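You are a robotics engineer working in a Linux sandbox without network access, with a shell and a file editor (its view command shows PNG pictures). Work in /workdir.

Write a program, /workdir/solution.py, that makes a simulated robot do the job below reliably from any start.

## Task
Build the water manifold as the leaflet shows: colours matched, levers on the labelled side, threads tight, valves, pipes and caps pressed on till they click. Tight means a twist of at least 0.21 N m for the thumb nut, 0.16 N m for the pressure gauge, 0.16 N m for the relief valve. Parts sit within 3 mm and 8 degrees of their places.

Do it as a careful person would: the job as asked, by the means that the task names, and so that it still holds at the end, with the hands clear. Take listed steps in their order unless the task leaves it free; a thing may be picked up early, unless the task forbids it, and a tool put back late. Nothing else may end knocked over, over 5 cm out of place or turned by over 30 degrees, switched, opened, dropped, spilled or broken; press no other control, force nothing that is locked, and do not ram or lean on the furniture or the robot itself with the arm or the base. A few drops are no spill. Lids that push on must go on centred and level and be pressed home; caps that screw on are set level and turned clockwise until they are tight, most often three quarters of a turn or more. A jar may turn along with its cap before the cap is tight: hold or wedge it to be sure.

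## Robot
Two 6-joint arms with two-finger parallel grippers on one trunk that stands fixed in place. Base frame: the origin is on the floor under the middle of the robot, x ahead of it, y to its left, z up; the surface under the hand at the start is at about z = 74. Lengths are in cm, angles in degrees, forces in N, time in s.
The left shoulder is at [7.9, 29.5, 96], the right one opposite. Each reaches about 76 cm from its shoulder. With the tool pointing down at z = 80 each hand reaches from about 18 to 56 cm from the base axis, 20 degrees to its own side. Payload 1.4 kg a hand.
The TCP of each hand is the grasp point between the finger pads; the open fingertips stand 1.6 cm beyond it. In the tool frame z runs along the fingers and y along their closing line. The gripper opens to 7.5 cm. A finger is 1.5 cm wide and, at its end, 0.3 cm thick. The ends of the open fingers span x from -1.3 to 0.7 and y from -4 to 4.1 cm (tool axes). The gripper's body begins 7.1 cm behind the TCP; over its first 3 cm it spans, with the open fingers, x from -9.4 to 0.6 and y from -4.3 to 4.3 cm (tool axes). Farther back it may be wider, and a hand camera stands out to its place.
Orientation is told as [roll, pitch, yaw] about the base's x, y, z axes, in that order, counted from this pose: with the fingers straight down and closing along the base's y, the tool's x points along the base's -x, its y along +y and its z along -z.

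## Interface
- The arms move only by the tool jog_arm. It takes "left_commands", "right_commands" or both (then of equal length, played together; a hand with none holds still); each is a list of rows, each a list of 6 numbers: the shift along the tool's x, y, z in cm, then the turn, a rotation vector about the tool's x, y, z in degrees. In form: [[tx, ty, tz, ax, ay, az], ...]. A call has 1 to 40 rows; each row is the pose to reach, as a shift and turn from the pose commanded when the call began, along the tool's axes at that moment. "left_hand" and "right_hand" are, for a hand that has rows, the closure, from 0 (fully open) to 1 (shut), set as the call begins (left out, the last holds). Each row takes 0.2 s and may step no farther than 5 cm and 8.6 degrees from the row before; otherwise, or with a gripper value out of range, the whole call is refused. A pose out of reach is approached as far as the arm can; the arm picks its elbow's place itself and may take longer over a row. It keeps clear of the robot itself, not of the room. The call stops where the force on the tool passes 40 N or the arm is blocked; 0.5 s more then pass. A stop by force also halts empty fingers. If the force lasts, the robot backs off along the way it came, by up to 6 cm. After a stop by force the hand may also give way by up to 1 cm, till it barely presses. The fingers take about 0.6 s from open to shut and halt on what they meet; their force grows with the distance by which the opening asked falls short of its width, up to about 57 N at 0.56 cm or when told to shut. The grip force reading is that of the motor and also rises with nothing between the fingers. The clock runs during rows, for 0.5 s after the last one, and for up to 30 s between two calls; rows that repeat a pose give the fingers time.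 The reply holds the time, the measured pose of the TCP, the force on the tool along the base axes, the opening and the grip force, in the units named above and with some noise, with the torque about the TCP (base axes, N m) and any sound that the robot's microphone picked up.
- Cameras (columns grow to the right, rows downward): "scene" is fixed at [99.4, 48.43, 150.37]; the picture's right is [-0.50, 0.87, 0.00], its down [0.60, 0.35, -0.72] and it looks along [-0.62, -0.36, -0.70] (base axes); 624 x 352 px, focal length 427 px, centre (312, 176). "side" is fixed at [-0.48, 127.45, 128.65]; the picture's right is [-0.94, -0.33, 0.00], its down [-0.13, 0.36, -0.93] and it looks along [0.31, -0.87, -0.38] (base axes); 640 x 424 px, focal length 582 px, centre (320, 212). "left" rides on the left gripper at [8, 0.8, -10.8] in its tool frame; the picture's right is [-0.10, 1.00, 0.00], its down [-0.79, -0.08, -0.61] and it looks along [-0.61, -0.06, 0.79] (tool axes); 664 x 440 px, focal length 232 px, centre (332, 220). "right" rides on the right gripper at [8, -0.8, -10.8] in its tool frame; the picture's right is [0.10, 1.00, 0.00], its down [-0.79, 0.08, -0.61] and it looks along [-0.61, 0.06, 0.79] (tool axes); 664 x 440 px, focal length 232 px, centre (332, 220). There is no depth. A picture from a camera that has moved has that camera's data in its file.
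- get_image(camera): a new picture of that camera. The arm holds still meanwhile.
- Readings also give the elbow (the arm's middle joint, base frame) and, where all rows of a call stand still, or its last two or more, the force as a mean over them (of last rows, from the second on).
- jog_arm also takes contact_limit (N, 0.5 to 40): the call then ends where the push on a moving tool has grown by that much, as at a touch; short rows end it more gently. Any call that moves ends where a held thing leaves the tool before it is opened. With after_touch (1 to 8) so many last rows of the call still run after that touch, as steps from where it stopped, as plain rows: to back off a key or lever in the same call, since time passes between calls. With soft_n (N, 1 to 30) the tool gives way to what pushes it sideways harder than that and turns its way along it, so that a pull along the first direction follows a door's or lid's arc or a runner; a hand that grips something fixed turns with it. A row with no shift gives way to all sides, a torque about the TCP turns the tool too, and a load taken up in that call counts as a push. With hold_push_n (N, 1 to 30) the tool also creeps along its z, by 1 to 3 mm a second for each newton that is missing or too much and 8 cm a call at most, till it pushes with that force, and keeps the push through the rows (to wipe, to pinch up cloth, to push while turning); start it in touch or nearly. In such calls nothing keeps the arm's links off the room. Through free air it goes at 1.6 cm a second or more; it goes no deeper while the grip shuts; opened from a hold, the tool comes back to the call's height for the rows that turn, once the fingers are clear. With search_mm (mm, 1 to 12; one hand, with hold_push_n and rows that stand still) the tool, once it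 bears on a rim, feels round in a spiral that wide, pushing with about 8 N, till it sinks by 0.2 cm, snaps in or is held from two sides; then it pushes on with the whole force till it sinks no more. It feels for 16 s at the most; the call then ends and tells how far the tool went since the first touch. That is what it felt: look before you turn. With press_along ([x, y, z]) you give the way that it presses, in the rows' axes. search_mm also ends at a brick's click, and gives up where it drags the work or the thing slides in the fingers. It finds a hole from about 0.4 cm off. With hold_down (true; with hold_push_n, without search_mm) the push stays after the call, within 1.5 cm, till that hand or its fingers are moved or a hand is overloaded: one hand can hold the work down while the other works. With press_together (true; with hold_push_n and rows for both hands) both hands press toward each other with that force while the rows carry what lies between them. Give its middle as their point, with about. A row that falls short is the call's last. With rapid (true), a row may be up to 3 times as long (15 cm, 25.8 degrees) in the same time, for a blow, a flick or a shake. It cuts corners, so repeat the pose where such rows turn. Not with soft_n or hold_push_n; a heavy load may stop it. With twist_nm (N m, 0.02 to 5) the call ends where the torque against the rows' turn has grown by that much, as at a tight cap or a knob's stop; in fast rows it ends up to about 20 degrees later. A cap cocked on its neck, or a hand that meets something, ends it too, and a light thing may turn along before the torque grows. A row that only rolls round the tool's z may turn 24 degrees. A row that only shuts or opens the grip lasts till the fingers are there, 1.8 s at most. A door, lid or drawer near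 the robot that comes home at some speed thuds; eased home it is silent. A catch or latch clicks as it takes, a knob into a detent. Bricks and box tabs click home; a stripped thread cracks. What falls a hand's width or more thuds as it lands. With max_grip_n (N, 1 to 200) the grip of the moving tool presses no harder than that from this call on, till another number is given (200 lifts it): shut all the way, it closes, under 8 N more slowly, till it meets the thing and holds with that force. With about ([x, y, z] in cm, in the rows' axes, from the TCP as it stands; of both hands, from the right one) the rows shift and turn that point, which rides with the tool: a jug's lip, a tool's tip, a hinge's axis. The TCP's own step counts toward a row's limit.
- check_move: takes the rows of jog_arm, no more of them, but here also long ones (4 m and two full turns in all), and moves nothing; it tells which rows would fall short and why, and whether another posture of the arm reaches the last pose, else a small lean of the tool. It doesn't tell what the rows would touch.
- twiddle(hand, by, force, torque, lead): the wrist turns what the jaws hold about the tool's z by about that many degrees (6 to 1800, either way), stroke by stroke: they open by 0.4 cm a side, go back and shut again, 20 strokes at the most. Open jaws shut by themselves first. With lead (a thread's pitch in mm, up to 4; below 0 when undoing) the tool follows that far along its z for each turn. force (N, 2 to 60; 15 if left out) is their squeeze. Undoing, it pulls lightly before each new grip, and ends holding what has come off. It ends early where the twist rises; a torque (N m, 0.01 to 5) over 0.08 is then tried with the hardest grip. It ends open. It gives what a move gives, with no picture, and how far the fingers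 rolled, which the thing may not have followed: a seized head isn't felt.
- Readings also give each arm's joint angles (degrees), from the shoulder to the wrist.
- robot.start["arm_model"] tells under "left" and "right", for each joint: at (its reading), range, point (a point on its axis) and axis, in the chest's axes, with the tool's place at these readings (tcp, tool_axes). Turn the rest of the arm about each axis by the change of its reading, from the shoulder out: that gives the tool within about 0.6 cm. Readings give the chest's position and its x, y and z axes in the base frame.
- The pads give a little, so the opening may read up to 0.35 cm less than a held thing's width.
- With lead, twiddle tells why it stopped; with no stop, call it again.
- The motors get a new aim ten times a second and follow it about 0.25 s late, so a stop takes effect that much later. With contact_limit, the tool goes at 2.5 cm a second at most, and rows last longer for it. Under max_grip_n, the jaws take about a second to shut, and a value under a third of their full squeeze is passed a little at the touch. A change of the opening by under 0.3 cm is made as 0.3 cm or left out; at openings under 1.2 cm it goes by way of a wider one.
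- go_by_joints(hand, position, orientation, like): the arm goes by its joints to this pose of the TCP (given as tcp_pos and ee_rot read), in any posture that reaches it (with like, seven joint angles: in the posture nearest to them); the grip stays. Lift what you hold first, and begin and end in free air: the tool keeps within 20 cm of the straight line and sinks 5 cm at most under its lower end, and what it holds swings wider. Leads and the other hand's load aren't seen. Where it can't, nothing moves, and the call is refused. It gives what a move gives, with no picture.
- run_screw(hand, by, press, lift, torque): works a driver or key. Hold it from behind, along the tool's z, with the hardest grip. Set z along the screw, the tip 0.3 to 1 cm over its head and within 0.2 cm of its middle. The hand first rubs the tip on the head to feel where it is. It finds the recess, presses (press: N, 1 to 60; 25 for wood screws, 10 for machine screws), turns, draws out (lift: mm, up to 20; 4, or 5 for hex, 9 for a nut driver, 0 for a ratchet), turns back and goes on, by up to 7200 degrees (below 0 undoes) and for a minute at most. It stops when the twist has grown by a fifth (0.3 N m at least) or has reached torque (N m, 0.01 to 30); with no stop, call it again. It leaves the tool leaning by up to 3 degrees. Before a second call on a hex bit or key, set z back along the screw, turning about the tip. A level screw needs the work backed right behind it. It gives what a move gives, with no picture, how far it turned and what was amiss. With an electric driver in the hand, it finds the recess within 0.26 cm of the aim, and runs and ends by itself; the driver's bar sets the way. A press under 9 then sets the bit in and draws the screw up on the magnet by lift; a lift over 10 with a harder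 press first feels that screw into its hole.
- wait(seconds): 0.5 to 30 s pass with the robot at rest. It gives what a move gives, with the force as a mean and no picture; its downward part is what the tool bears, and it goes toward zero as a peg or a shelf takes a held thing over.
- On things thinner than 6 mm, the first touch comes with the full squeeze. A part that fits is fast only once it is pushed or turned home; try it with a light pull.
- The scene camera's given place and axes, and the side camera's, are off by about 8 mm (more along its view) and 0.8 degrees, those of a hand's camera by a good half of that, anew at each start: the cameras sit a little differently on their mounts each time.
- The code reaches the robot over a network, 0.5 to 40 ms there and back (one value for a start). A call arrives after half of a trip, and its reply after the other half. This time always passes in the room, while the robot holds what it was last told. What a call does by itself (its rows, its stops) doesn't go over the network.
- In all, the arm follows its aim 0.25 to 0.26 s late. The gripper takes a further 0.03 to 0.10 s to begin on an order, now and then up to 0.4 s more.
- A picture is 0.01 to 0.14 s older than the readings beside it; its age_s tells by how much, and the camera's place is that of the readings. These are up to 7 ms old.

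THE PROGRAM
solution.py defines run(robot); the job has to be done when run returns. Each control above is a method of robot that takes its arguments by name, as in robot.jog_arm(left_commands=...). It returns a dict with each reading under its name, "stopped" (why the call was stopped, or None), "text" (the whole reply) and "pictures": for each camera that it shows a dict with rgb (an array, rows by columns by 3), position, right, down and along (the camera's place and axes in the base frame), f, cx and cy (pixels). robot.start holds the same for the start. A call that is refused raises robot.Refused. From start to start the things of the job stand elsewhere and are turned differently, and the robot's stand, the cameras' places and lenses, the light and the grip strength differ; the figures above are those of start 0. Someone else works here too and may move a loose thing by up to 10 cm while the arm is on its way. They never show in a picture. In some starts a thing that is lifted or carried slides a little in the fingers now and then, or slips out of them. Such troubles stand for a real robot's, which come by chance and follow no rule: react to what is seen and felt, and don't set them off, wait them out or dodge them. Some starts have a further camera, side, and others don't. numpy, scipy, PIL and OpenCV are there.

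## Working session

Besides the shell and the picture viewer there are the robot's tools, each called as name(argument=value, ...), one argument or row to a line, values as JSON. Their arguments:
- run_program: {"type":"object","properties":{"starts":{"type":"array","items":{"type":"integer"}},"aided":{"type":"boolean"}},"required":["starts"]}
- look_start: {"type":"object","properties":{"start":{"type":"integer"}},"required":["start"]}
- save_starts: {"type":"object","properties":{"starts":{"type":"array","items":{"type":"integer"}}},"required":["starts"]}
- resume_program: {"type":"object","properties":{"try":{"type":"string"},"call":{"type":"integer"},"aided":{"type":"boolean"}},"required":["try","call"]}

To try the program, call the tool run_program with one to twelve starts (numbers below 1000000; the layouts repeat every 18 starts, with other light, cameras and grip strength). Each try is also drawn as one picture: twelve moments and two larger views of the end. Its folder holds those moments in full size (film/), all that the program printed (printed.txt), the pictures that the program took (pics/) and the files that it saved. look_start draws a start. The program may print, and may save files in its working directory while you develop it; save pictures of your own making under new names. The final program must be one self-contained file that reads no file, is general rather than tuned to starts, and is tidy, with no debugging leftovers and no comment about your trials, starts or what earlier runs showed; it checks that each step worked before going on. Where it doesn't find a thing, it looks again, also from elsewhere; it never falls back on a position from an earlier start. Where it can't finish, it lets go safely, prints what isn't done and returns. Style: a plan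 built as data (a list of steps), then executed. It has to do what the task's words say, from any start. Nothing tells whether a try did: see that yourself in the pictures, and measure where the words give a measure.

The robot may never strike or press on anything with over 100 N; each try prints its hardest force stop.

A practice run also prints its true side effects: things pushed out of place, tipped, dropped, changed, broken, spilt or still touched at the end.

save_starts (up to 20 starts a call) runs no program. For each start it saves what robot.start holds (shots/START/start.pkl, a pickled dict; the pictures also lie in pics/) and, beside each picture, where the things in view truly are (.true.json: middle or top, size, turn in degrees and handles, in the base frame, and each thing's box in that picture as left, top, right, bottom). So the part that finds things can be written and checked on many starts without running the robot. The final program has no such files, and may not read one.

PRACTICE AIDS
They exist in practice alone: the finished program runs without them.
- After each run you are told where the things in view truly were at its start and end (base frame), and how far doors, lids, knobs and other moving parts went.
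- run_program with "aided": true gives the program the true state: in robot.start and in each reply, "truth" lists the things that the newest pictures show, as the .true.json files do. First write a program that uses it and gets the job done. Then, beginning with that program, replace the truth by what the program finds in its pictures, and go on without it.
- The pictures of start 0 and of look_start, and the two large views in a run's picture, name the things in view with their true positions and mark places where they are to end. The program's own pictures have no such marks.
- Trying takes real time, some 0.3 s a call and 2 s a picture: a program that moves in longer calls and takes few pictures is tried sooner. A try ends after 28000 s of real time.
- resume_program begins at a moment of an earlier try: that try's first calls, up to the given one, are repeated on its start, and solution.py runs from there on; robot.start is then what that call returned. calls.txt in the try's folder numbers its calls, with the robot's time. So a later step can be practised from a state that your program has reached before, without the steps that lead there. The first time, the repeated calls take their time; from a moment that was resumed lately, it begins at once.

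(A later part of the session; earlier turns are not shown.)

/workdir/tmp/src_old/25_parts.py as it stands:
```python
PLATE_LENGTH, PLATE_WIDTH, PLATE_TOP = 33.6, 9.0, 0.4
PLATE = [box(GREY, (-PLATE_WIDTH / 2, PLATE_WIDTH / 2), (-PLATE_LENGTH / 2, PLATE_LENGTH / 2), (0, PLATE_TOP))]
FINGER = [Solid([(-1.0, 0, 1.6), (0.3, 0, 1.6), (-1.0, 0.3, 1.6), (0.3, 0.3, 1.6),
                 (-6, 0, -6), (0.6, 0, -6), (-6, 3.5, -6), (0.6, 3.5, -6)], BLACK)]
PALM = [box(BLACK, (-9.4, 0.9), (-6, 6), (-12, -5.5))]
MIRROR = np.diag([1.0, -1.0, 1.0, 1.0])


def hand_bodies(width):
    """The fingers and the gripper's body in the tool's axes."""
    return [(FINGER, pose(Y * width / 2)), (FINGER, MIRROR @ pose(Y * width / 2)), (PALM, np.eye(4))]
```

```bash
cd /workdir && cat src/85_joints.py src/90_job.py
```

```text
# ---------------------------------------------------------------- making parts fast

@dataclass
class Loose:
    """A part that slides down over a stud and lies there.

    Its foot meets its mate at the rise above its seat, and it has found its way once it is lower by the entry.
    """
    rise: float
    entry: float
    spins, felt, hop = 0, False, (0.6,)

    def strain(self, arm, tools, point):
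        """What it costs the arm to make the part fast from each of these poses."""
        return np.zeros(tools.shape[:-2])

    def fasten(self, arm, descent, fresh):
        """Gives whether the part is fast. One that is fresh on its mate may be left for a better grasp."""
        descent.sink(1.1)
        return descent.height < 0.4


@dataclass
class Threaded(Loose):
    """A part that is screwed down, stroke by stroke, till it takes a twist in N m. The pace is the turn of a row."""
    pitch: float
    turns: float
    twist: float
    pace: float
    spins, felt = 3, True

    def strain(self, arm, tools, point):
        return 4.5 * np.clip((leaning(tools) - 22 * DEG) / (20 * DEG), 0, 1)

    def fasten(self, arm, descent, fresh):
        if fresh and leaning(arm.tool) > 45 * DEG:
            return False
        screw, stops = Screw(arm, self, descent.height), 0
        if not fresh:
            screw.regrip()
            if screw.tighten():
                return True
        while screw.turned < 2 * math.pi * (self.turns + 3) and stops < 8:
            stopped_at = screw.stroke()
            screw.regrip()
            if stopped_at is not None:
                if screw.tighten():
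                    return True
                stops += 1
                screw.last = max(stopped_at - 6 * DEG, screw.first + 35 * DEG)
                screw.regrip()
        return False


class Screw:
    """Turns the held part clockwise about its own upright axis, however the hand leans."""

    def __init__(self, arm, thread, height):
        self.arm, self.thread, self.height = arm, thread, max(height, 0.0)
        self.axis = arm.load[:3, 3]
        self.home = pose(self.axis, about(Z, heading(arm.load))) @ inverse(arm.hold)
        self.turned, self.angle, self.trim, self.frictions = 0.0, 0.0, 0.0, [0.08]
        _, self.first, self.last, self.opening = max(self.strokes(margin) for margin in (0.85, 0.65, 0.5))
        arm.line(self.home)
        log('  screw from', round(self.first / DEG), 'to', round(self.last / DEG), 'opening', round(self.opening, 2), 'height', round(self.height, 2))

    def strokes(self, margin):
        """The worth, the ends and the opening of the longest stroke with the fingers so far from the part."""
        arm, angles = self.arm, np.arange(-50, 101, 5) * DEG
        obstacles, opening = arm.scene.obstacles(arm.held), arm.width + 2 * margin
        joints = arm.solve(shifted(self.tool(angles), -self.height * Z))
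        free = np.array([arm.chain.margin(each) > 2 * DEG and obstacles.gap(arm.balls_at(each, opening), 0.4) > 0.3
                         and arm.own_gap(each, opening) > 0.1 for each in joints])
        runs, middle = ndimage.label(free)[0], abs(angles - 20 * DEG).argmin()
        if not free[middle]:
            return -margin, 5 * DEG, 40 * DEG, opening
        first, last = angles[runs == runs[middle]][[0, -1]]
        return (last - first) * margin ** 0.3, min(first, last - 35 * DEG), last, opening

    def tool(self, angle):
        sunk = min(self.thread.pitch * self.turned / (2 * math.pi), self.height)
        return shifted(swing(about(Z, -angle), self.axis) @ self.home, -sunk * Z)

    def turn_to(self, angle, pace=8 * DEG, width=None, **options):
        """Turns the hand; where the fingers are to move, it waits for them first."""
        arm = self.arm
        angles = np.linspace(self.angle, angle, int(abs(angle - self.angle) / pace) + 2)
        joints = arm.solve(shifted(self.tool(angles), self.trim * Z))
        if not np.isfinite(joints).all():
            raise Trouble(f"the {arm.side} arm cannot turn the {arm.held.kind.name}")
        poses = list(arm.chain.forward(joints)[0])
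        reply = arm.play(poses[1:] if width is None else [arm.command, *poses], width, **options)
        self.angle = -twist_between(self.home, arm.tool)[2] if reply["stopped"] else angle
        if arm.emptied:
            raise Trouble(f"the fingers lost the {arm.held.kind.name}")
        return reply

    def stroke(self):
        """Shuts the fingers and turns. Gives the angle at which a twist has stopped that, if one has."""
        start = self.angle
        reply = self.turn_to(self.last, self.thread.pace, 0.0, twist_nm=self.thread.twist + 0.09)
        self.turned += max(self.angle - start, 0)
        log('    stroke', round(self.turned / DEG), tw(self.tool(self.angle), self.arm.tool), self.arm.moment, self.arm.width, force(self.arm), reply["stopped"] and round(self.angle / DEG), truth(self.arm))
        if reply["stopped"]:
            return self.angle
        self.frictions.append(min(abs(self.arm.moment[2]), 0.2))
        return None

    def regrip(self):
        """Opens the fingers and turns them back to where the strokes begin; that is sooner once they meet something."""
        if self.turn_to(self.first, width=self.opening, twist_nm=0.4 + max(self.arm.moment[2], 0))["stopped"]:
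            log('    regrip stopped', round(self.angle / DEG), self.arm.moment)
            self.first = np.clip(self.angle + 8 * DEG, self.first, self.last - 35 * DEG)
            self.turn_to(self.first, width=self.opening)
        self.trim = np.clip(self.trim + 0.6 * (self.tool(self.first) - self.arm.tool)[2, 3], -0.6, 0.6)

    def tighten(self):
        """Shuts the fingers and turns on in small steps. Gives whether it is the part itself that bears the twist."""
        twists, friction = [0.0, 0.0], np.median(self.frictions)
        self.turn_to(self.first, width=0.0)
        while self.angle < self.first + 25 * DEG and min(twists[-2:]) < self.thread.twist + 0.15:
            self.turn_to(self.angle + (1.5 if twists[-1] > 0.1 else 2.5) * DEG)
            twists.append(self.arm.moment[2] - friction)
        self.turned += self.angle - self.first
        log('    tighten', np.array(twists[2:]), 'friction', friction, tw(self.tool(self.angle), self.arm.tool), truth(self.arm))
        return min(twists[-2:]) > self.thread.twist + 0.07


@dataclass
class Snapped(Loose):
    """A part that is pressed on till it clicks. It is lifted clear between the places that it feels at."""
    felt, hop = True, (1.5, 1.5)

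    def strain(self, arm, tools, point):
        most = arm.chain.most_push(arm.solve(tools), apply(inverse(arm.calibration.foot), point))
        return 4.5 * np.clip((40 - most) / 20, 0, 1) ** 1.5

    def fasten(self, arm, descent, fresh):
        part, press, push = arm.held, Press(arm, descent), 3.0
        log('  most push', round(press.most))
        if fresh and press.most < 18:
            return part.clicked
        while not part.clicked and push < press.most:
            push = min(push + 2.5, press.most)
            if press.bear(push)["stopped"]:
                return part.clicked
        for push in (min(push + 2, press.most), 0.6 * push, 0.25 * push, 0):
            if press.bear(push)["stopped"]:
                break
        return part.clicked


class Press:
    """Pushes the held part straight down. The soft joints are each set ahead by what their share of the push needs."""

    def __init__(self, arm, descent):
        self.arm, self.descent, self.trim, self.bend = arm, descent, np.zeros(3), np.zeros(6)
        self.upright = pose(arm.load[:3, 3], about(Z, heading(arm.load)))
        self.point = apply(inverse(arm.calibration.foot), arm.load[:3, 3])
        self.most = min(arm.chain.most_push(arm.joints, self.point), 42.0)

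    @property
    def actual(self):
        """The part's pose, allowing for the bend that the motors do not tell."""
        return self.arm.tool_at(self.arm.joints - self.bend) @ self.arm.hold

    def bear(self, push):
        arm, actual = self.arm, self.actual
        self.upright[2, 3] = actual[2, 3]
        self.trim = 0.85 * self.trim + np.clip(0.5 * twist_between(actual, self.upright)[:3], -DEG, DEG)
        torques = push * arm.chain.levers(arm.joints, self.point)
        self.bend = 0.62 * arm.calibration.give * torques
        joints = arm.reach(nudged(self.upright, np.r_[self.trim, 0, 0, 0]) @ inverse(arm.hold))
        joints = joints + self.descent.sag + self.bend + torques / Chain.STIFFNESS
        reply = arm.play(arm.path(arm.chain.forward(joints)[0], 2.0))
        log('    press', round(push), tw(self.descent.seat, self.actual), 'trim', self.trim / DEG, force(arm), arm.moment, reply["stopped"], heard(reply), truth(arm))
        if arm.emptied:
            raise Trouble(f"the fingers lost the {arm.held.kind.name}")
        return reply
# ---------------------------------------------------------------- the job

@dataclass(eq=False)
class Fitting:
    """One part of the leaflet: what goes on what, how far along it and how high over its foot, and how it holds.

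    Where the kind is given by colour, the label at the port decides.
    """
    name: str
    kind: object
    base: str
    along: float
    height: float
    joint: Loose
    port: int = None


ENDS = [("inlet", 1), ("far", -1)]
SLEEVE_ON_STUD, BAR_ON_STUDS = Loose(rise=4.7, entry=0.6), Loose(rise=2.5, entry=0.6)
NUT_THREAD = Threaded(rise=2.08, entry=0.6, pitch=0.125, turns=6, twist=0.21, pace=8 * DEG)
STUB_THREAD = Threaded(rise=1.2, entry=0.3, pitch=0.2, turns=3, twist=0.16, pace=5 * DEG)
VALVE_FIT, PIPE_FIT, CAP_FIT = Snapped(rise=1.5, entry=0.35), Snapped(rise=1.55, entry=0.5), Snapped(rise=1.35, entry=0.35)

# The leaflet's steps in their order. The fittings within one step may be done in any order.
PLAN = [
    [Fitting(f"spacer at the {end} end", SPACER, "plate", k * STUD_SPAN, PLATE_TOP, SLEEVE_ON_STUD) for end, k in ENDS],
    [Fitting("bar", BAR, "plate", 0, PLATE_TOP + SPACER.height, BAR_ON_STUDS)],
    [Fitting(f"thumb nut at the {end} end", NUT, "plate", k * STUD_SPAN, PLATE_TOP + SPACER.height + TAB, NUT_THREAD)
     for end, k in ENDS],
    [Fitting("pressure gauge", GAUGE, "bar", STUB_SPAN, BAR_TOP, STUB_THREAD)],
    [Fitting("relief valve", RELIEF, "bar", -STUB_SPAN, BAR_TOP, STUB_THREAD)],
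    [Fitting(f"valve {k + 1}", VALVES, "bar", along, BAR_TOP, VALVE_FIT, k) for k, along in enumerate(PORTS)],
    [Fitting(f"pipe {k + 1}", PIPES, f"valve {k + 1}", 0, 3.45, PIPE_FIT, k) for k in range(len(PORTS))],
    [Fitting(f"cap {k + 1}", CAP, f"pipe {k + 1}", 0, 5.55, CAP_FIT) for k in range(len(PORTS))],
]
ROUNDS, TRIES = 3, 4
FAULTS = (Trouble, ValueError, IndexError)


class Job:
    """Carries the plan out, and keeps track of what is where."""

    def __init__(self, robot):
        self.scene = Scene()
        self.arms = [Arm(robot, side, self.scene) for side in ("left", "right")]
        self.random = np.random.default_rng(0)
        self.labels, self.tumbled, self.lost_at = None, False, None
        self.parts, self.done, self.fast, self.shunned = {}, set(), set(), {}

    def use(self, arm):
        """Makes room for one arm."""
        for other in self.arms:
            if other is not arm:
                park(other)
        return arm

    def nearer_arm(self, point):
        return min(self.arms, key=lambda arm: size(apply(arm.calibration.foot, arm.chain.points[0]) - point))

    def prepare(self):
        """Calibrates both arms and finds the parts."""
        for arm in self.arms:
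            calibrate(self.use(arm), self.scene)
        place_trunk(self.arms, self.scene)
        for _ in range(2):
            if self.scene.missing():
                self.survey(table_places(self.scene))

    def survey(self, places):
        """Looks over some places of the table: drops the parts that have gone from there and finds the missing ones."""
        scene, shots = self.scene, []
        scene.surveyed = False
        for arm in self.arms:
            own = places[arm.sign * (places[:, 1] - scene.plate[1, 3]) > -3]
            if len(own) > 0.15 * len(places):
                own = scan(self.use(arm), scene, own, self.random)
                if arm.sign not in scene.trays and (tray := search_tray(own, scene, arm.sign)) is not None:
                    scene.trays[arm.sign] = tray
                shots += own
        if shots and not scene.leaflet_seen and (foot := search_leaflet(shots, scene)) is not None:
            scene.leaflet, scene.leaflet_seen = leaflet_at(foot, 1.2), True
        for part in scene.parts:
            views = [] if part.mounted else best_shots(shots, part.centre, 2)
            if views and size(views[0].origin - part.centre) < 36:
                if all(track([view], scene, part, 1.0) is False for view in views):
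                    log('  stale', part.kind.name, part.centre)
                    scene.forget(part)
        if shots and scene.missing():
            scene.parts += find_parts(shots, scene, scene.missing(), places, self.tumbled)
        scene.surveyed = True
        log_survey(self, shots)

    def loose_part(self, kind, goal):
        """The loose part of a kind that is nearest to its goal. Looks for one if none is known."""
        scene, places = self.scene, table_places(self.scene)
        for radius in (13, np.inf, np.inf, None):
            parts = [part for part in scene.parts if part.kind is kind and not part.mounted]
            if self.lost_at is None and parts:
                return min(parts, key=lambda part: size(part.centre - goal[:3, 3]))
            if radius is None:
                raise Trouble(f"no {kind.name} is to be seen")
            if self.lost_at is not None:
                places, self.lost_at = places[np.linalg.norm((places - self.lost_at)[:, :2], axis=1) < radius], None
            self.survey(places)
            self.tumbled |= kind in scene.missing()
            places = table_places(scene)

    def kind_for(self, fitting):
        if fitting.port is None:
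            return fitting.kind
        if self.labels is None:
            bar = self.parts["bar"]
            self.labels = read_labels(self.use(self.nearer_arm(bar.centre)), bar)
        return fitting.kind[self.labels[fitting.port]]

    def place_for(self, fitting):
        """Where a fitting's part is to sit, upright, in the plate's axes."""
        base = np.eye(4) if fitting.base == "plate" else inverse(self.scene.plate) @ self.parts[fitting.base].frame
        mouth = apply(base, (0, fitting.along, fitting.height + fitting.joint.rise))
        return pose(mouth - Z * fitting.joint.rise, about(Z, heading(base)))

    def fetch(self, fitting, part, goal):
        """Takes a part in a grasp that serves at its goal, setting it down and taking it anew as often as needed."""
        shunned = self.shunned.setdefault(fitting.name, [])
        for _ in range(7):
            try:
                if part.unsure:
                    examine(self.use(self.nearer_arm(part.centre)), part)
                carry = plan_carry(self.arms, self.scene, part, goal, fitting.joint, shunned)
                log_carry(fitting, part, carry)
                arm = self.use(carry.arm)
                turned_anew = part.mounted and not part.kind.keyed
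                part.frame = pose(part.frame[:3, 3], carry.end[:3, :3]) if turned_anew else carry.start
                shunned.append((arm, 0, part.frame @ carry.grasp.frame))
                reach_down(arm, part, carry.grasp)
            except Gone:
                if part.mounted:
                    find_plate(arm)
                if not part.mounted or len(shunned) > 2 and fitting.name not in self.fast:
                    self.lose(part, part.centre)
                raise
            if carry.shove:
                self.lose(part, part.centre)
                arm.check(arm.shift((carry.end - carry.start)[:3, 3], 0.5))
                raise Trouble(f"the {part.kind.name} had to be pushed into the open first")
            take_hold(arm, part, carry.grasp)
            shunned.pop()
            if not part.mounted:
                lift(arm)
                debug_drop(arm)
            if carry.final:
                shunned.append((arm, 1, carry.end @ carry.grasp.frame))
                return carry
            set_down(arm, carry.end)
        raise Trouble(f"the {part.kind.name} does not get nearer to its place")

    def fit(self, fitting):
        """Fetches a fitting's part, puts it on its mate, makes it fast and checks it."""
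        scene, joint = self.scene, fitting.joint
        goal = self.place_for(fitting)
        part = self.parts.get(fitting.name) or self.loose_part(self.kind_for(fitting), scene.plate @ goal)
        carry = self.fetch(fitting, part, scene.plate @ goal)
        arm, place, fresh = carry.arm, inverse(scene.plate) @ carry.end, not part.mounted
        if fresh:
            part.clicked = False
            descent = self.enter(arm, place, joint)
            part.frame, part.mounted, self.parts[fitting.name] = arm.load, True, part
        else:
            arm.line(pose(arm.load[:3, 3], carry.end[:3, :3]) @ inverse(arm.hold), twist_nm=0.4)
            descent = Descent(arm, pose([*arm.load[:2, 3], carry.end[2, 3]], carry.end[:3, :3]), joint.rise)
            descent.sink(0.8)
        fast = joint.fasten(arm, descent, fresh)
        let_go(arm)
        self.judge(fitting, part, place, fast, inspect(arm, part, place, fast))

    def judge(self, fitting, part, place, fast, miss):
        """Counts a fitting as done if it felt fast and looks right, or if it has felt fast twice."""
        if miss is None and not (fast and fitting.joint.felt):
            self.lose(part, part.centre)
            raise Trouble(f"the {part.kind.name} is not on its place")
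        right = miss is None or looks_right(miss)
        if not (fast and (right or fitting.name in self.fast) or right and not fitting.joint.felt):
            self.fast |= {fitting.name} if fast else set()
            raise Trouble(f"the {part.kind.name} is not home yet")
        seat = self.scene.plate @ place
        part.frame = seat if miss is None else nudged(seat, miss * [0, 0, 1, 1, 1, 0])
        self.done.add(fitting.name)

    def enter(self, arm, place, joint):
        """Brings the held part to its mate and feels it in."""
        for _ in range(3):
            descent = Descent(arm, present(arm, place, joint.rise), joint.rise)
            descent.approach()
            if descent.feel_in(joint.entry, joint.hop):
                descent.sink(0.8)
                if descent.is_in():
                    return descent
            arm.check(arm.shift(Z * (joint.rise + 3 - descent.height), 1.0))
        raise Trouble(f"the {arm.held.kind.name} does not find its way in")

    def lose(self, part, near):
        """Notes that a part has to be looked for."""
        self.scene.forget(part)
        self.parts = {name: other for name, other in self.parts.items() if other is not part}
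        self.fast &= set(self.parts)
        self.lost_at = near

    def recover(self):
        """Brings the hands back to being empty and clear, whatever has gone wrong."""
        for arm in self.arms:
            if arm.held and arm.held.mounted:
                let_go(arm)
            elif arm.emptied:
                self.lose(arm.held, arm.tool[:3, 3])
                arm.held, self.tumbled = None, True
            elif arm.held:
                part = arm.held
                arm.shift(3 * self.scene.way_up(arm.tool), 1.0)
                set_down(arm, plan_stop(self.arms, self.scene, arm))
                part.unsure |= self.tumbled and part.kind.squat
            if arm.gap_at(arm.joints, self.scene.obstacles(), OPEN) < CLEAR or arm.width < 1:
                arm.play([arm.told] * 2, min(arm.width + 1, OPEN))
                arm.shift(5 * self.scene.way_up(arm.tool), 1.0)

    def do(self, step):
        """Does the fittings of one step; one that keeps failing is tried again after the others."""
        for _, fitting, _ in itertools.product(range(ROUNDS), step, range(TRIES)):
            if fitting.name not in self.done:
                try:
                    log_step(self, fitting)
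                    self.fit(fitting)
                except FAULTS as trouble:
                    print(f"{fitting.name}: {trouble}")
                    log_trouble(fitting, trouble)
                    self.tidy_up()
        if any(fitting.name not in self.done for fitting in step):
            raise Trouble("a step failed again and again")

    def tidy_up(self):
        for _ in range(3):
            try:
                return self.recover()
            except FAULTS as trouble:
                print(f"while clearing the hands: {trouble}")
                log_trouble(None, trouble)

    def finish(self):
        self.tidy_up()
        for arm in self.arms:
            try:
                park(arm)
            except FAULTS as trouble:
                print(trouble)


def run(robot):
    job = Job(robot)
    try:
        job.prepare()
        for step in PLAN:
            job.do(step)
    except FAULTS as trouble:
        print(f"Giving up: {trouble}")
    job.finish()
    left = [fitting.name for step in PLAN for fitting in step if fitting.name not in job.done]
    print(f"Not done: {', '.join(left)}" if left else "The manifold is built.")
```

```bash
cd /workdir && cat src/70_plan.py src/25_parts.py
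```

```text
# ---------------------------------------------------------------- choosing arms, grasps and stops on the way

TIP_CORNERS = np.array([(0.65, 0, FINGERTIP), (-0.72, 0, FINGERTIP)])
LOWEST = hand_balls(4.0)[ConvexHull(hand_balls(4.0)[:, :3]).vertices]


@dataclass(eq=False)
class Grasp:
    """A pose of the tool in a part's axes, with the opening on the part and the one that clears it."""
    frame: np.ndarray
    width: float
    span: float
    cost: float


@functools.cache
def grasps_of(kind):
    """The grasps in which nothing but the finger pads touches the part."""
    found, skin = [], np.vstack([solid.skin(0.25) for solid in kind.solids])
    skin = skin if kind.keyed else np.vstack([skin, apply(SPINS[2], skin)])
    for grip in kind.grips:
        leans = [0] if grip.endwise else [lean for lean in range(-175, 181, 5)
                                          if grip.leans[0] <= abs(lean) <= grip.leans[1]]
        for spin, lean, roll in itertools.product(grip.turns, leans, (90, -90) if grip.endwise else [0]):
            frame = tool_pose((0, 0, grip.height), spin * DEG, lean * DEG, roll * DEG)
            sideways = frame[:3, 1] * np.sign(frame[0, 1]) * grip.offset
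            frame = shifted(frame, sideways - frame[:3, 2] * (FINGERTIP - grip.depth) - frame[:3, 0] * PAD_MIDDLE)
            if abs(lean) > 40:
                inward = unit(frame[:3, 2] * [1, 1, 0])
                frame = shifted(frame, -inward * max((apply(frame, TIP_CORNERS) @ inward).max() - grip.depth - 0.1, 0))
            points = apply(inverse(frame), skin)
            points[:, 1] = abs(points[:, 1])
            beyond = points[points[:, 1] > grip.width / 2 + grip.bulge] - Y * grip.width / 2
            if all((solid.distance(beyond + shift * X) > 0).all() for solid in FINGER_ROOM for shift in (-0.2, 0.2)):
                found.append(Grasp(frame, grip.width, grip.width if kind is BAR else 2 * points[:, 1].max(), grip.cost))
    return found


def stances(kind, frame):
    """All poses in which a part looks the same as in this one."""
    return frame[..., None, :, :] @ (SPINS[:1] if kind.keyed else SPINS)


def reach_costs(arm, tools, rises):
    """About what it costs the arm to stand at these heights over each pose; infinite where it cannot."""
    costs = np.full(tools.shape[:-2], np.inf, np.float32)
    likely = (abs(tools[..., 2, 1]) < 0.2) & (tools[..., 2, 2] < 0.2)
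    lowest = (tools[likely][:, 2, :3] @ LOWEST[:, :3].T - LOWEST[:, 3]).min(-1) + tools[likely][:, 2, 3]
    likely[likely] = lowest > TABLE + 0.1
    if likely.any():
        tools = tools[likely]
        usual = arm.solve(arm.calibration.foot @ tool_pose((42, 12 * arm.sign, 79), pitch=-15 * DEG))
        links = inverse(arm.calibration.arm_error(usual)) @ tools @ inverse(arm.link_to_tool)
        joints = np.array([arm.chain.backward(shifted(links, rise * Z)) for rise in rises])
        margin = arm.chain.margin(joints).min(0)
        costs[likely] = np.where(margin > 3.5 * DEG, 2 * np.exp(-margin / (5 * DEG))
                                 + leaning(tools) ** 2 + 6 * abs(tools[:, 2, 1])
                                 + 0.08 * np.nan_to_num(joints[0, :, 5]) ** 2, np.inf)
    return costs


def room(arm, tool, width, obstacles, rise):
    """The hand's least gap on its way up from a pose; below zero if it touches there or cannot reach."""
    up = arm.scene.way_up(tool)
    joints = arm.solve(shifted(tool, [0 * up, rise / 2 * up, rise * up]))
    if arm.chain.margin(joints).min() < 3 * DEG:
        return -1.0
    spheres = arm.balls_at(joints[0], width)
    if obstacles.gap(spheres, 0.1) < 0.08 or arm.own_gap(joints, width) < 0.1:
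        return -1.0
    return obstacles.gap(np.vstack([spheres + [*height * up, 0] for height in np.arange(0.7, rise + 0.7, 0.8)]), 1.0)


@dataclass
class Carry:
    """One carry of a part, or a mere shove with open fingers. The poses are the part's, turned as the grasp needs it."""
    arm: Arm
    grasp: Grasp
    start: np.ndarray
    end: np.ndarray
    final: bool = False
    shove: bool = False


def free_spots(arms, scene, part):
    """A few places on the bare table at which a part may be set down: before the plate, and near each arm."""
    spots = apply(scene.plate, np.c_[tuple(combinations(np.arange(-20, 10, 1.5), np.arange(-54, 55, 1.5), [0]))])
    spots[:, 2] = scene.floor(spots)
    obstacles, radius = scene.obstacles(part), part.kind.reach + 1.2
    ring = turned(about(Z, np.arange(16) * math.pi / 8), X * radius)
    around = np.vstack([balls(np.vstack([ring, ring * 0.65, ring * 0.3]) + 0.7 * Z, 0.3), [[0, 0, radius + 2, radius]]])
    wishes = [apply(scene.plate, (x, y, 0)) for x, y in [(-11, 0), (-11, 9), (-11, -9), (-16, 0)]]
    wishes += [apply(arm.calibration.foot, (x, y * arm.sign, TABLE)) for arm in arms for x, y in [(30, 8), (38, 30)]]
    chosen = []
    for wish in wishes:
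        for spot in spots[np.argsort(np.linalg.norm(spots - wish, axis=1))[:150]]:
            if all(size(spot - other) > 3.5 for other in chosen) and obstacles.gap(around + [*spot, 0], 0.4) > 0.3:
                chosen.append(spot)
                break
    return chosen


def free_stops(arms, scene, part):
    """Poses in which a part may be set down on its way.

    The table leaves the hand too little room for a quarter turn, so a squat part may be left to tip the last bit itself.
    """
    kind, obstacles = part.kind, scene.obstacles(part)
    if kind is BAR:
        frames = [scene.plate @ pose(-back * X) for back in (7.5, 10, 13, 16)]
        return [frame for frame in frames if obstacles.gap(placed(frame, balls(kind.skin + 0.5 * Z, 0))) > 0.4]
    rests = kind.rests + [kind.resting(tilt) for tilt in (10, 100) if kind.squat and part.frame[2, 2] < 0.5]
    frames = [pose(rotation=about(Z, yaw * DEG)) @ rest for rest in rests
              for yaw in (range(0, 360, 20) if kind.keyed or abs(rest[2, 2]) < 0.99 else [0])]
    return [shifted(frame, spot) for spot in free_spots(arms, scene, part) for frame in frames]


def unsteady(kind, frames):
    """Whether a part that is let go in these poses may tip or roll."""
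    return kind.squat & (abs(frames[..., 2, 2]) < 0.99) | (kind in PIPES.values()) & (frames[..., 2, 2] > 0.9)


def plan_stop(arms, scene, arm):
    """Where the arm can set down the part that it holds, as it holds it."""
    part, obstacles = arm.held, scene.obstacles(arm.held)
    poses = stances(part.kind, np.array(free_stops(arms, scene, part))).reshape(-1, 4, 4)
    tools = poses @ inverse(arm.hold)
    costs = reach_costs(arm, tools, [0, 5]) + 2.0 * unsteady(part.kind, poses)
    for k in np.argsort(costs)[:min(np.isfinite(costs).sum(), 200)]:
        if room(arm, tools[k], min(arm.width + 1, OPEN), obstacles, 5.0) > 0.2:
            return poses[k]
    raise Trouble(f"the {arm.side} arm finds no place to set the {part.kind.name} down")


def plan_shove(arms, scene, part):
    """How to push a part that is hemmed in out into the open, with the fingertips over the trays' rim."""
    kind, obstacles, starts = part.kind, scene.obstacles(part), stances(part.kind, part.frame)
    core = balls(apply(part.frame, Z * np.linspace(0.5, kind.height - 0.5, 6)[:, None]), 0.4)
    options = [(cost + grasp.cost, arm, grasp, start) for arm in arms for grasp in grasps_of(kind)
               for cost, start in zip(reach_costs(arm, starts @ grasp.frame, [0, 5]), starts) if cost < np.inf]
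    for (_, arm, grasp, start), far in itertools.product(sorted(options, key=lambda option: option[0]), (3.5, -3.5)):
        tool, width = start @ grasp.frame, min(grasp.span + 0.8, OPEN)
        push = far * unit(tool[:3, 1] * [1, 1, 0])
        raised = shifted(tool, Z * max(TABLE + TRAY_RIM + 0.25 - apply(tool, TIP_CORNERS)[:, 2].min(), 0))
        if (all(obstacles.gap(core + [*share * push, 0]) > 0 for share in (0.2, 0.4, 0.7, 1))
                and all(room(arm, shifted(raised, share * push), width, obstacles, 4.0) > 0.1 for share in (0, 0.5, 1))):
            return Carry(arm, Grasp(inverse(start) @ raised, grasp.width, grasp.span, 0.0), start, shifted(start, push),
                         shove=True)
    raise Trouble(f"no hand can get at the {kind.name}")


def plan_carry(arms, scene, part, goal, joint, shunned):
    """The first carry on the cheapest way that brings a part to its goal, by way of stops on the table if need be.

    At the goal the hand needs the room and the strength that the joint asks. The shunned poses of the tool, each with
    its arm and with 0 for the start or 1 for the goal, are those that have failed; poses like them cost more.
    """
    kind, obstacles, rise, stroke = part.kind, scene.obstacles(part), joint.rise + 1.5, joint.spins
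    grasps = grasps_of(kind)
    frames, extra = np.array([grasp.frame for grasp in grasps]), np.float32([grasp.cost for grasp in grasps])

    def priced(poses, rises):
        tools = stances(kind, np.array(poses))[:, None] @ frames[:, None]
        return np.stack([reach_costs(arm, tools, rises) + extra[:, None] / 2 for arm in arms], 1)

    poses = [part.frame, goal]
    costs = np.vstack([priced([part.frame], [0, 5]), priced([goal], [0, 3 if part.mounted else rise])])
    costs[1] = np.mean([np.roll(costs[1], -k, -1) for k in range(stroke + 1)], 0) * 2
    costs[1] += [np.nan_to_num(joint.strain(arm, stances(kind, goal) @ frames[:, None], goal[:3, 3])) for arm in arms]
    for arm, node, tool in shunned:
        alike = np.einsum("...ij,ij", (stances(kind, poses[node]) @ frames[:, None])[..., :3, :3], tool[:3, :3]) > 2.8
        costs[node] += 0.8 * alike * (node == 0)
        costs[node, arms.index(arm)] += 0.8 * alike
    checked = set()

    def holds(node, side, grasp):
        """Puts the hand's room into a grasp's cost at a place. Gives whether the cost stays as it was."""
        entry = (node, side, grasp, costs[node, side, grasp].argmin())
        if entry in checked:
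            return True
        checked.add(entry)
        tools = stances(kind, poses[node])[(entry[3] + np.arange(stroke + 1 if node == 1 else 1)) % 24] @ frames[grasp]
        width, gap = min(grasps[grasp].span + (0.5 if node == 1 else 0.8), OPEN), 1.0
        for tool, height in zip(tools, [rise if node == 1 else 5.0] + [0.5] * stroke):
            gap = min(gap, room(arms[side], tool, width, obstacles, height)) if gap > 0 else gap
        costs[entry] += np.inf if gap < 0.08 else (1 - gap) ** 2 + 6 * math.exp(-gap / 0.2) * (gap < 1)
        return gap >= 1

    for hops, limit in [(1, np.inf)] if part.mounted else [(1, 5.0), (5, np.inf)]:
        if hops > 1:
            poses += free_stops(arms, scene, part)
            costs = np.vstack([costs, *[priced([stop], [2.5]) + np.float32(2 * unsteady(kind, stop)) for stop in poses[2:]]])
        least = costs.min(-1).reshape(len(poses), -1)
        for _ in range(4000):
            total, way = cheapest_way(least, hops)
            if not total < limit:
                break
            entries = [(node, *divmod(link, len(grasps))) for a, link, b in way for node in (a, b)]
            if all([holds(*entry) for entry in entries]):
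                (_, side, grasp), (node, _, _) = entries[:2]
                start, end = (stances(kind, poses[k])[costs[k, side, grasp].argmin()] for k in (0, node))
                return Carry(arms[side], grasps[grasp], start, end, node == 1)
            for node, side, grasp in entries:
                least[node, side * len(grasps) + grasp] = costs[node, side, grasp].min()
        log_plan(costs, hops, len(checked))
    if not part.mounted and np.isfinite(costs[1]).any():
        return plan_shove(arms, scene, part)
    raise Trouble(f"no arm can bring the {kind.name} to its place")


def cheapest_way(costs, hops):
    """The cheapest chain of (place, grasp, place) from place 0 to place 1, given each grasp's cost at each place."""
    reached, trail, best = np.r_[0.0, np.full(len(costs) - 1, np.inf)], [], (np.inf, [])
    while len(trail) < hops and reached.min() < best[0]:
        taken = reached[:, None] + costs
        put = taken.min(0) + costs
        trail.append((taken.argmin(0), put.argmin(1)))
        reached = put.min(1)
        if reached[1] < best[0]:
            way, node = [], 1
            for sources, links in trail[::-1]:
                way.insert(0, (sources[links[node]], links[node], node))
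                node = way[0][0]
            best = (reached[1], way)
        reached[:2] = np.inf
        reached += 3.0
    return best


# ---------------------------------------------------------------- the things of the job and the hand

@dataclass
class Grip:
    """A place at which the fingers may take a part: their tips pass it by the depth.

    Turns are directions of the closing line in degrees, and the offset moves the place along it.
    Leans are the least and the greatest angle, in degrees, by which the fingers may point away from the part's foot.
    An endwise grip closes along the part's axis; its turns are the directions from which the fingers come.
    What stands out beside the place by no more than the bulge may come between the fingers.
    """
    height: float
    width: float
    depth: float
    turns: tuple = (0,)
    offset: float = 0.0
    cost: float = 0.0
    leans: tuple = (0, 140)
    endwise: bool = False
    bulge: float = 0.06


@dataclass(eq=False)
class Kind:
    """A sort of part. Its z axis points up once it is fitted, and its origin is the middle of its foot."""
    name: str
    solids: list
    grips: list = ()
    rests: list = ()
    keyed: bool = False

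    def __post_init__(self):
        self.corners = np.vstack([solid.corners for solid in self.solids])
        self.height = self.corners[:, 2].max()
        self.middle, self.squat = Z * self.height / 2, self.height < 4.5
        self.reach = np.linalg.norm(self.corners - self.middle, axis=1).max()
        self.skin = np.vstack([solid.skin(max(0.6, self.reach / 20)) for solid in self.solids])
        self.rests = [self.resting(*angles) for angles in [(0, 0), *self.rests]]
        self.faces = {}

    def resting(self, tilt, spin=0):
        """The pose in which the part, tilted by so many degrees, touches the floor with its middle over the origin."""
        rotation = about(Y, tilt * DEG) @ about(Z, spin * DEG)
        return pose(-turned(rotation, self.middle) * [1, 1, 0] - Z * (self.corners @ rotation[2]).min(), rotation)

    def face(self, direction):
        """Points that stand for the part as seen along a direction, with their colours, and points just around it."""
        key = tuple(np.round(direction * 8).astype(int))
        if key not in self.faces:
            along = unit(np.array(key, float))
            axes = np.linalg.svd(along[None])[2][1:]
            cell = min(math.sqrt(ConvexHull(self.skin @ axes.T).volume / 90), 0.6)
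            ticks = cell * np.arange(-int(self.reach / cell) - 2, int(self.reach / cell) + 3)
            points = self.middle + np.c_[tuple(combinations(ticks, ticks))] @ axes
            eye = self.middle - 300 * along
            depth, colour = cast([(self.solids, np.eye(4))], eye, unit(points - eye))
            hit = np.isfinite(depth)
            apart, (rows, columns) = ndimage.distance_transform_edt(~hit.reshape(len(ticks), -1), return_indices=True)
            ring, nearest = (apart.ravel() > 1) & (apart.ravel() <= 2), (rows * len(ticks) + columns).ravel()
            points = eye + unit(points - eye) * depth[nearest, None]
            inner, ring = hit & (colour != SHINY), np.flatnonzero(ring & (colour[nearest] != SHINY))[::2]
            points[inner] -= 0.08 * unit((points[inner] - self.middle) @ axes.T @ axes)
            colours = np.r_[np.where(colour == BRASS, POLISHED, colour)[inner], colour[nearest[ring]]]
            self.faces[key] = np.vstack([points[inner], points[ring]]), colours, inner.sum(), inner.sum() * cell ** 2
        return self.faces[key]


PLATE_LENGTH, PLATE_WIDTH, PLATE_TOP, STUD_TOP, STUD_SPAN = 33.5, 8.86, 0.8, 5.5, 15.21
TAB, BAR_TOP, PORT_TOP, STUB_TOP, STUB_SPAN = 0.42, 2.8, 4.3, 4.0, 11.28
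PORTS = np.array([1.5, 0.5, -0.5, -1.5]) * 4.505
LABELLED = {"blue": BLUE, "red": RED, "white": WHITE, "green": GREEN}

PLATE = [box(GREY, (-PLATE_WIDTH / 2, PLATE_WIDTH / 2), (-PLATE_LENGTH / 2, PLATE_LENGTH / 2),
             (PLATE_TOP - 0.1, PLATE_TOP))]
STUDS = [lathe(SHINY, (0.78, PLATE_TOP), (0.78, STUD_TOP), sides=12, at=pose(Y * y)) for y in (STUD_SPAN, -STUD_SPAN)]
INLET = pose((0, 11.3, 1.3), about(Y, -90 * DEG))

BAR = Kind("manifold bar", [
    box(SHINY, (-1.24, 1.24), (-12.85, 12.85), (0, BAR_TOP - 0.05)),
    box(BRIGHT, (-1.25, 1.25), (-12.86, 12.86), (BAR_TOP - 0.05, BAR_TOP)),
    box(SHINY, (-1.24, 1.24), (-16.59, 16.59), (0, TAB - 0.03)),
    *[box(BRIGHT, (-1.25, 1.25), (12.86 * k, 16.6 * k), (TAB - 0.03, TAB)) for k in (1, -1)],
    lathe(BRASS, (2.15, 1.25), (2.15, 2.1), sides=6, phase=30 * DEG, at=INLET),
    lathe(BRASS, (1.72, 2.1), (1.72, 3.68), (1.52, 3.78), at=INLET),
    *[lathe(BRASS, (1.08, BAR_TOP), (1.08, STUB_TOP - 0.08), (0.92, STUB_TOP), at=pose(Y * y))
      for y in (STUB_SPAN, -STUB_SPAN)],
    *[lathe(COPPER, (1.47, BAR_TOP), (1.47, PORT_TOP - 0.08), (1.31, PORT_TOP), at=pose(Y * y)) for y in PORTS]],
    [Grip(3.7, 5.97, 0.65, (0, 180), leans=(0, 30))], keyed=True)
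SPACER = Kind("spacer sleeve", [lathe(BLACK, (2.17, 0), (2.17, 2.2))], [Grip(1.3, 2.17, 0.7)], [(90, 0)])
NUT = Kind("thumb nut", [lathe(BRASS, (2.76, 0.58), (2.76, 1.6), sides=12), lathe(BRASS, (1.6, 0), (1.6, 0.58))],
           [Grip(1.2, 2.72, 0.45, leans=(0, 125)), Grip(0.68, 2.72, 0.35, leans=(130, 180))],
           [(180, 0), (90, 0), (46, 0)])
GAUGE = Kind("pressure gauge", [
    lathe(BLACK, (4.25, 2.4), (4.55, 2.55), (4.55, 4.1), (4.35, 4.4), sides=32),
    lathe(BRIGHT, (4.07, 4.3), (4.07, 4.42), sides=32),
    lathe(BRASS, (2.08, 0), (2.08, 2.4), sides=6)],
    [Grip(3.4, 4.55, 0.9, leans=(0, 115)), Grip(2.95, 4.55, 0.6, leans=(120, 180))], [(180, 0), (90, 0), (63, 0)])
RELIEF = Kind("relief valve", [
    lathe(BRASS, (2.08, 0), (2.08, 1.5), sides=6),
    lathe(BRASS, (2.19, 1.5), (2.19, 3.8)),
    lathe(YELLOW, (2.75, 3.8), (2.75, 5.28), (2.16, 5.58))],
    [Grip(4.5, 2.75, 0.8), Grip(2.79, 5.58, 0.55, (0, 5, 10), cost=2.0, endwise=True)], [(83.6, 0)])
CAP = Kind("test cap", [lathe(BLACK, (2.66, 0), (2.66, 1.84), (2.0, 2.2))],
           [Grip(1.1, 2.66, 0.65, leans=(0, 180))], [(90, 0), (180, 0)])
VALVES = {name: Kind(f"{name} lever valve", [
    lathe(BRASS, (2.34, 0), (2.34, 5.0)),
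    box(colour, (-2.25, -1.65), (-0.57, 0.57), (1.39, 4.5))],
    [Grip(3.8, 2.34, 0.9, (0, 180)), Grip(3.6, 3.42, 0.8, (90, 270), -0.54, 0.3),
     Grip(3.6, 3.49, 0.7, (74, 106, 254, 286), -0.57, 0.6),
     Grip(2.5, 5.0, 0.55, range(4, 360, 10), cost=1.5, endwise=True)], [(90, 106), (90, -106)], keyed=True)
    for name, colour in LABELLED.items()}
PIPES = {name: Kind(f"{name} pipe", [
    lathe(colour, (1.55, 0), (1.55, 5.0)),
    lathe(BRASS, (2.26, 5.0), (2.26, 5.55), sides=6),
    lathe(BRASS, (1.8, 5.55), (1.8, 6.8), (1.6, 6.9))],
    [Grip(6.25, 1.8, 0.5, leans=(0, 110), bulge=0.25), Grip(3.2, 1.55, 0.45, cost=0.6),
     Grip(3.45, 6.9, 0.15, (0, 5, 10), cost=2.5, endwise=True)], [(88, 30)])
    for name, colour in LABELLED.items()}
LEVERS = {kind: Kind("lever", [Solid(kind.solids[0].corners, SHINY), kind.solids[1]]) for kind in VALVES.values()}
STOCK = {BAR: 1, SPACER: 2, NUT: 2, GAUGE: 1, RELIEF: 1, CAP: 4,
         **{kind: 1 for kind in [*VALVES.values(), *PIPES.values()]}}

TRAY_LENGTH, TRAY_WIDTH, TRAY_FLOOR, TRAY_RIM = 28.0, 25.0, 0.4, 1.25
TRAY = [box(WOOD, (-14, 14), (-12.5, 12.5), (0, TRAY_FLOOR)),
        *[box(WOOD, (13.6 * k, 14 * k), (-12.5, 12.5), (0, TRAY_RIM)) for k in (1, -1)],
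        *[box(WOOD, (-14, 14), (12.1 * k, 12.5 * k), (0, TRAY_RIM)) for k in (1, -1)]]
PEG_ROWS = {1: [(8.0, 2.83, 1.4, 1.7), (8.0, 8.5, 1.4, 1.7), (-0.9, 6.0, 0.85, 1.6), (-8.5, 6.0, 0.85, 1.6)],
            -1: [(8.5, 2.8, 1.15, 2.2), (8.5, 8.4, 1.15, 2.2), (-8.0, 5.1, 1.25, 1.3)]}
PEGS = {side: [lathe(WOOD, (width, 0), (width, height), sides=10, at=pose((x, y * k, 0)))
               for x, y, width, height in rows for k in (1, -1)] for side, rows in PEG_ROWS.items()}
BEAM_FRONT = 16.3
TRUNK = [box(BLACK, (-8, BEAM_FRONT), (-42.5, 42.5), (78, 85.9)), box(BLACK, (-8, 1), (-4, 4), (85, 150)),
         *[lathe(BLACK, (11, 85), (11, 102), sides=10, at=pose((6, y, 0))) for y in (30, -30)]]
# The room round its own body that the robot keeps the hands out of, as the motors tell their poses.
KEPT_OUT = [box(BLACK, (-8, BEAM_FRONT + 0.6), (-43.5, 43.5), (78, 86.5)),
            *[lathe(BLACK, (13, 85), (13, 104), sides=16, at=pose((6, y, 0))) for y in (30, -30)]]
LEAFLET_WIDTH, LEAFLET_HEIGHT, LEAFLET_SLOPE = 42.6, 27.0, 0.5
UNSEEN = [box(WOOD, (0, 90), (-80, 80), (TABLE, TABLE + 7))]

OPEN, FINGERTIP, PAD_MIDDLE = 7.5, 1.62, -0.25


def finger(front, backs):
    """A finger's pieces from its tip on, given where its front edge is and where its back edge is at each cut."""
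    cuts = list(zip((FINGERTIP, -1.12, -3.8, -5.2, -6.4), backs, (0.25, 0.75, 1.85, 2.5, 3.0), (0.25, 0.4, 0.8, 1.2, 1.5)))
    return [Solid([corner for z, back, front_y, back_y in pair
                   for corner in [(front, 0, z), (front, front_y, z), (back, 0, z), (back, back_y, z)]], BLACK)
            for pair in zip(cuts, cuts[1:])]


FINGER = finger(0.55, (-0.56, -2.98, -6.0, -9.4, -9.4))
FINGER_ROOM = finger(0.65, (-0.72, -4.0, -7.3, -9.4, -9.4))
PALM = [box(BLACK, (-9.4, 0.7), (-4.8, 4.8), (-9.0, -6.4))]
MIRROR = np.diag([1.0, -1.0, 1.0, 1.0])


def hand_bodies(width):
    """The fingers and the gripper's body in the tool's axes."""
    return [(FINGER, pose(Y * width / 2)), (FINGER, MIRROR @ pose(Y * width / 2)), (PALM, np.eye(4))]


def balls(points, radius):
    return np.c_[points, np.full(len(points), radius)]


FINGER_BALLS = np.vstack([balls(solid.skin(spacing), radius) for solid, spacing, radius
                          in zip(FINGER_ROOM, (0.45, 0.8, 1.2, 1.2), (0.0, 0.15, 0.3, 0.3))])
BODY_BALLS = np.vstack([balls(PALM[0].skin(1.6), 0.5), balls([(-4.4, 0, z) for z in (-11, -14, -17)], 3.8),
                        balls([(x, 0, -11.7) for x in (0, 2, 4, 6)], 1.5), balls([(8.7, 0, -11.6)], 3.0)])


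def hand_balls(width):
    """Balls that cover the hand, as rows of place and radius in the tool's axes."""
    finger = FINGER_BALLS + [0, width / 2, 0, 0]
    return np.vstack([finger, finger * [1, -1, 1, 1], BODY_BALLS])
```

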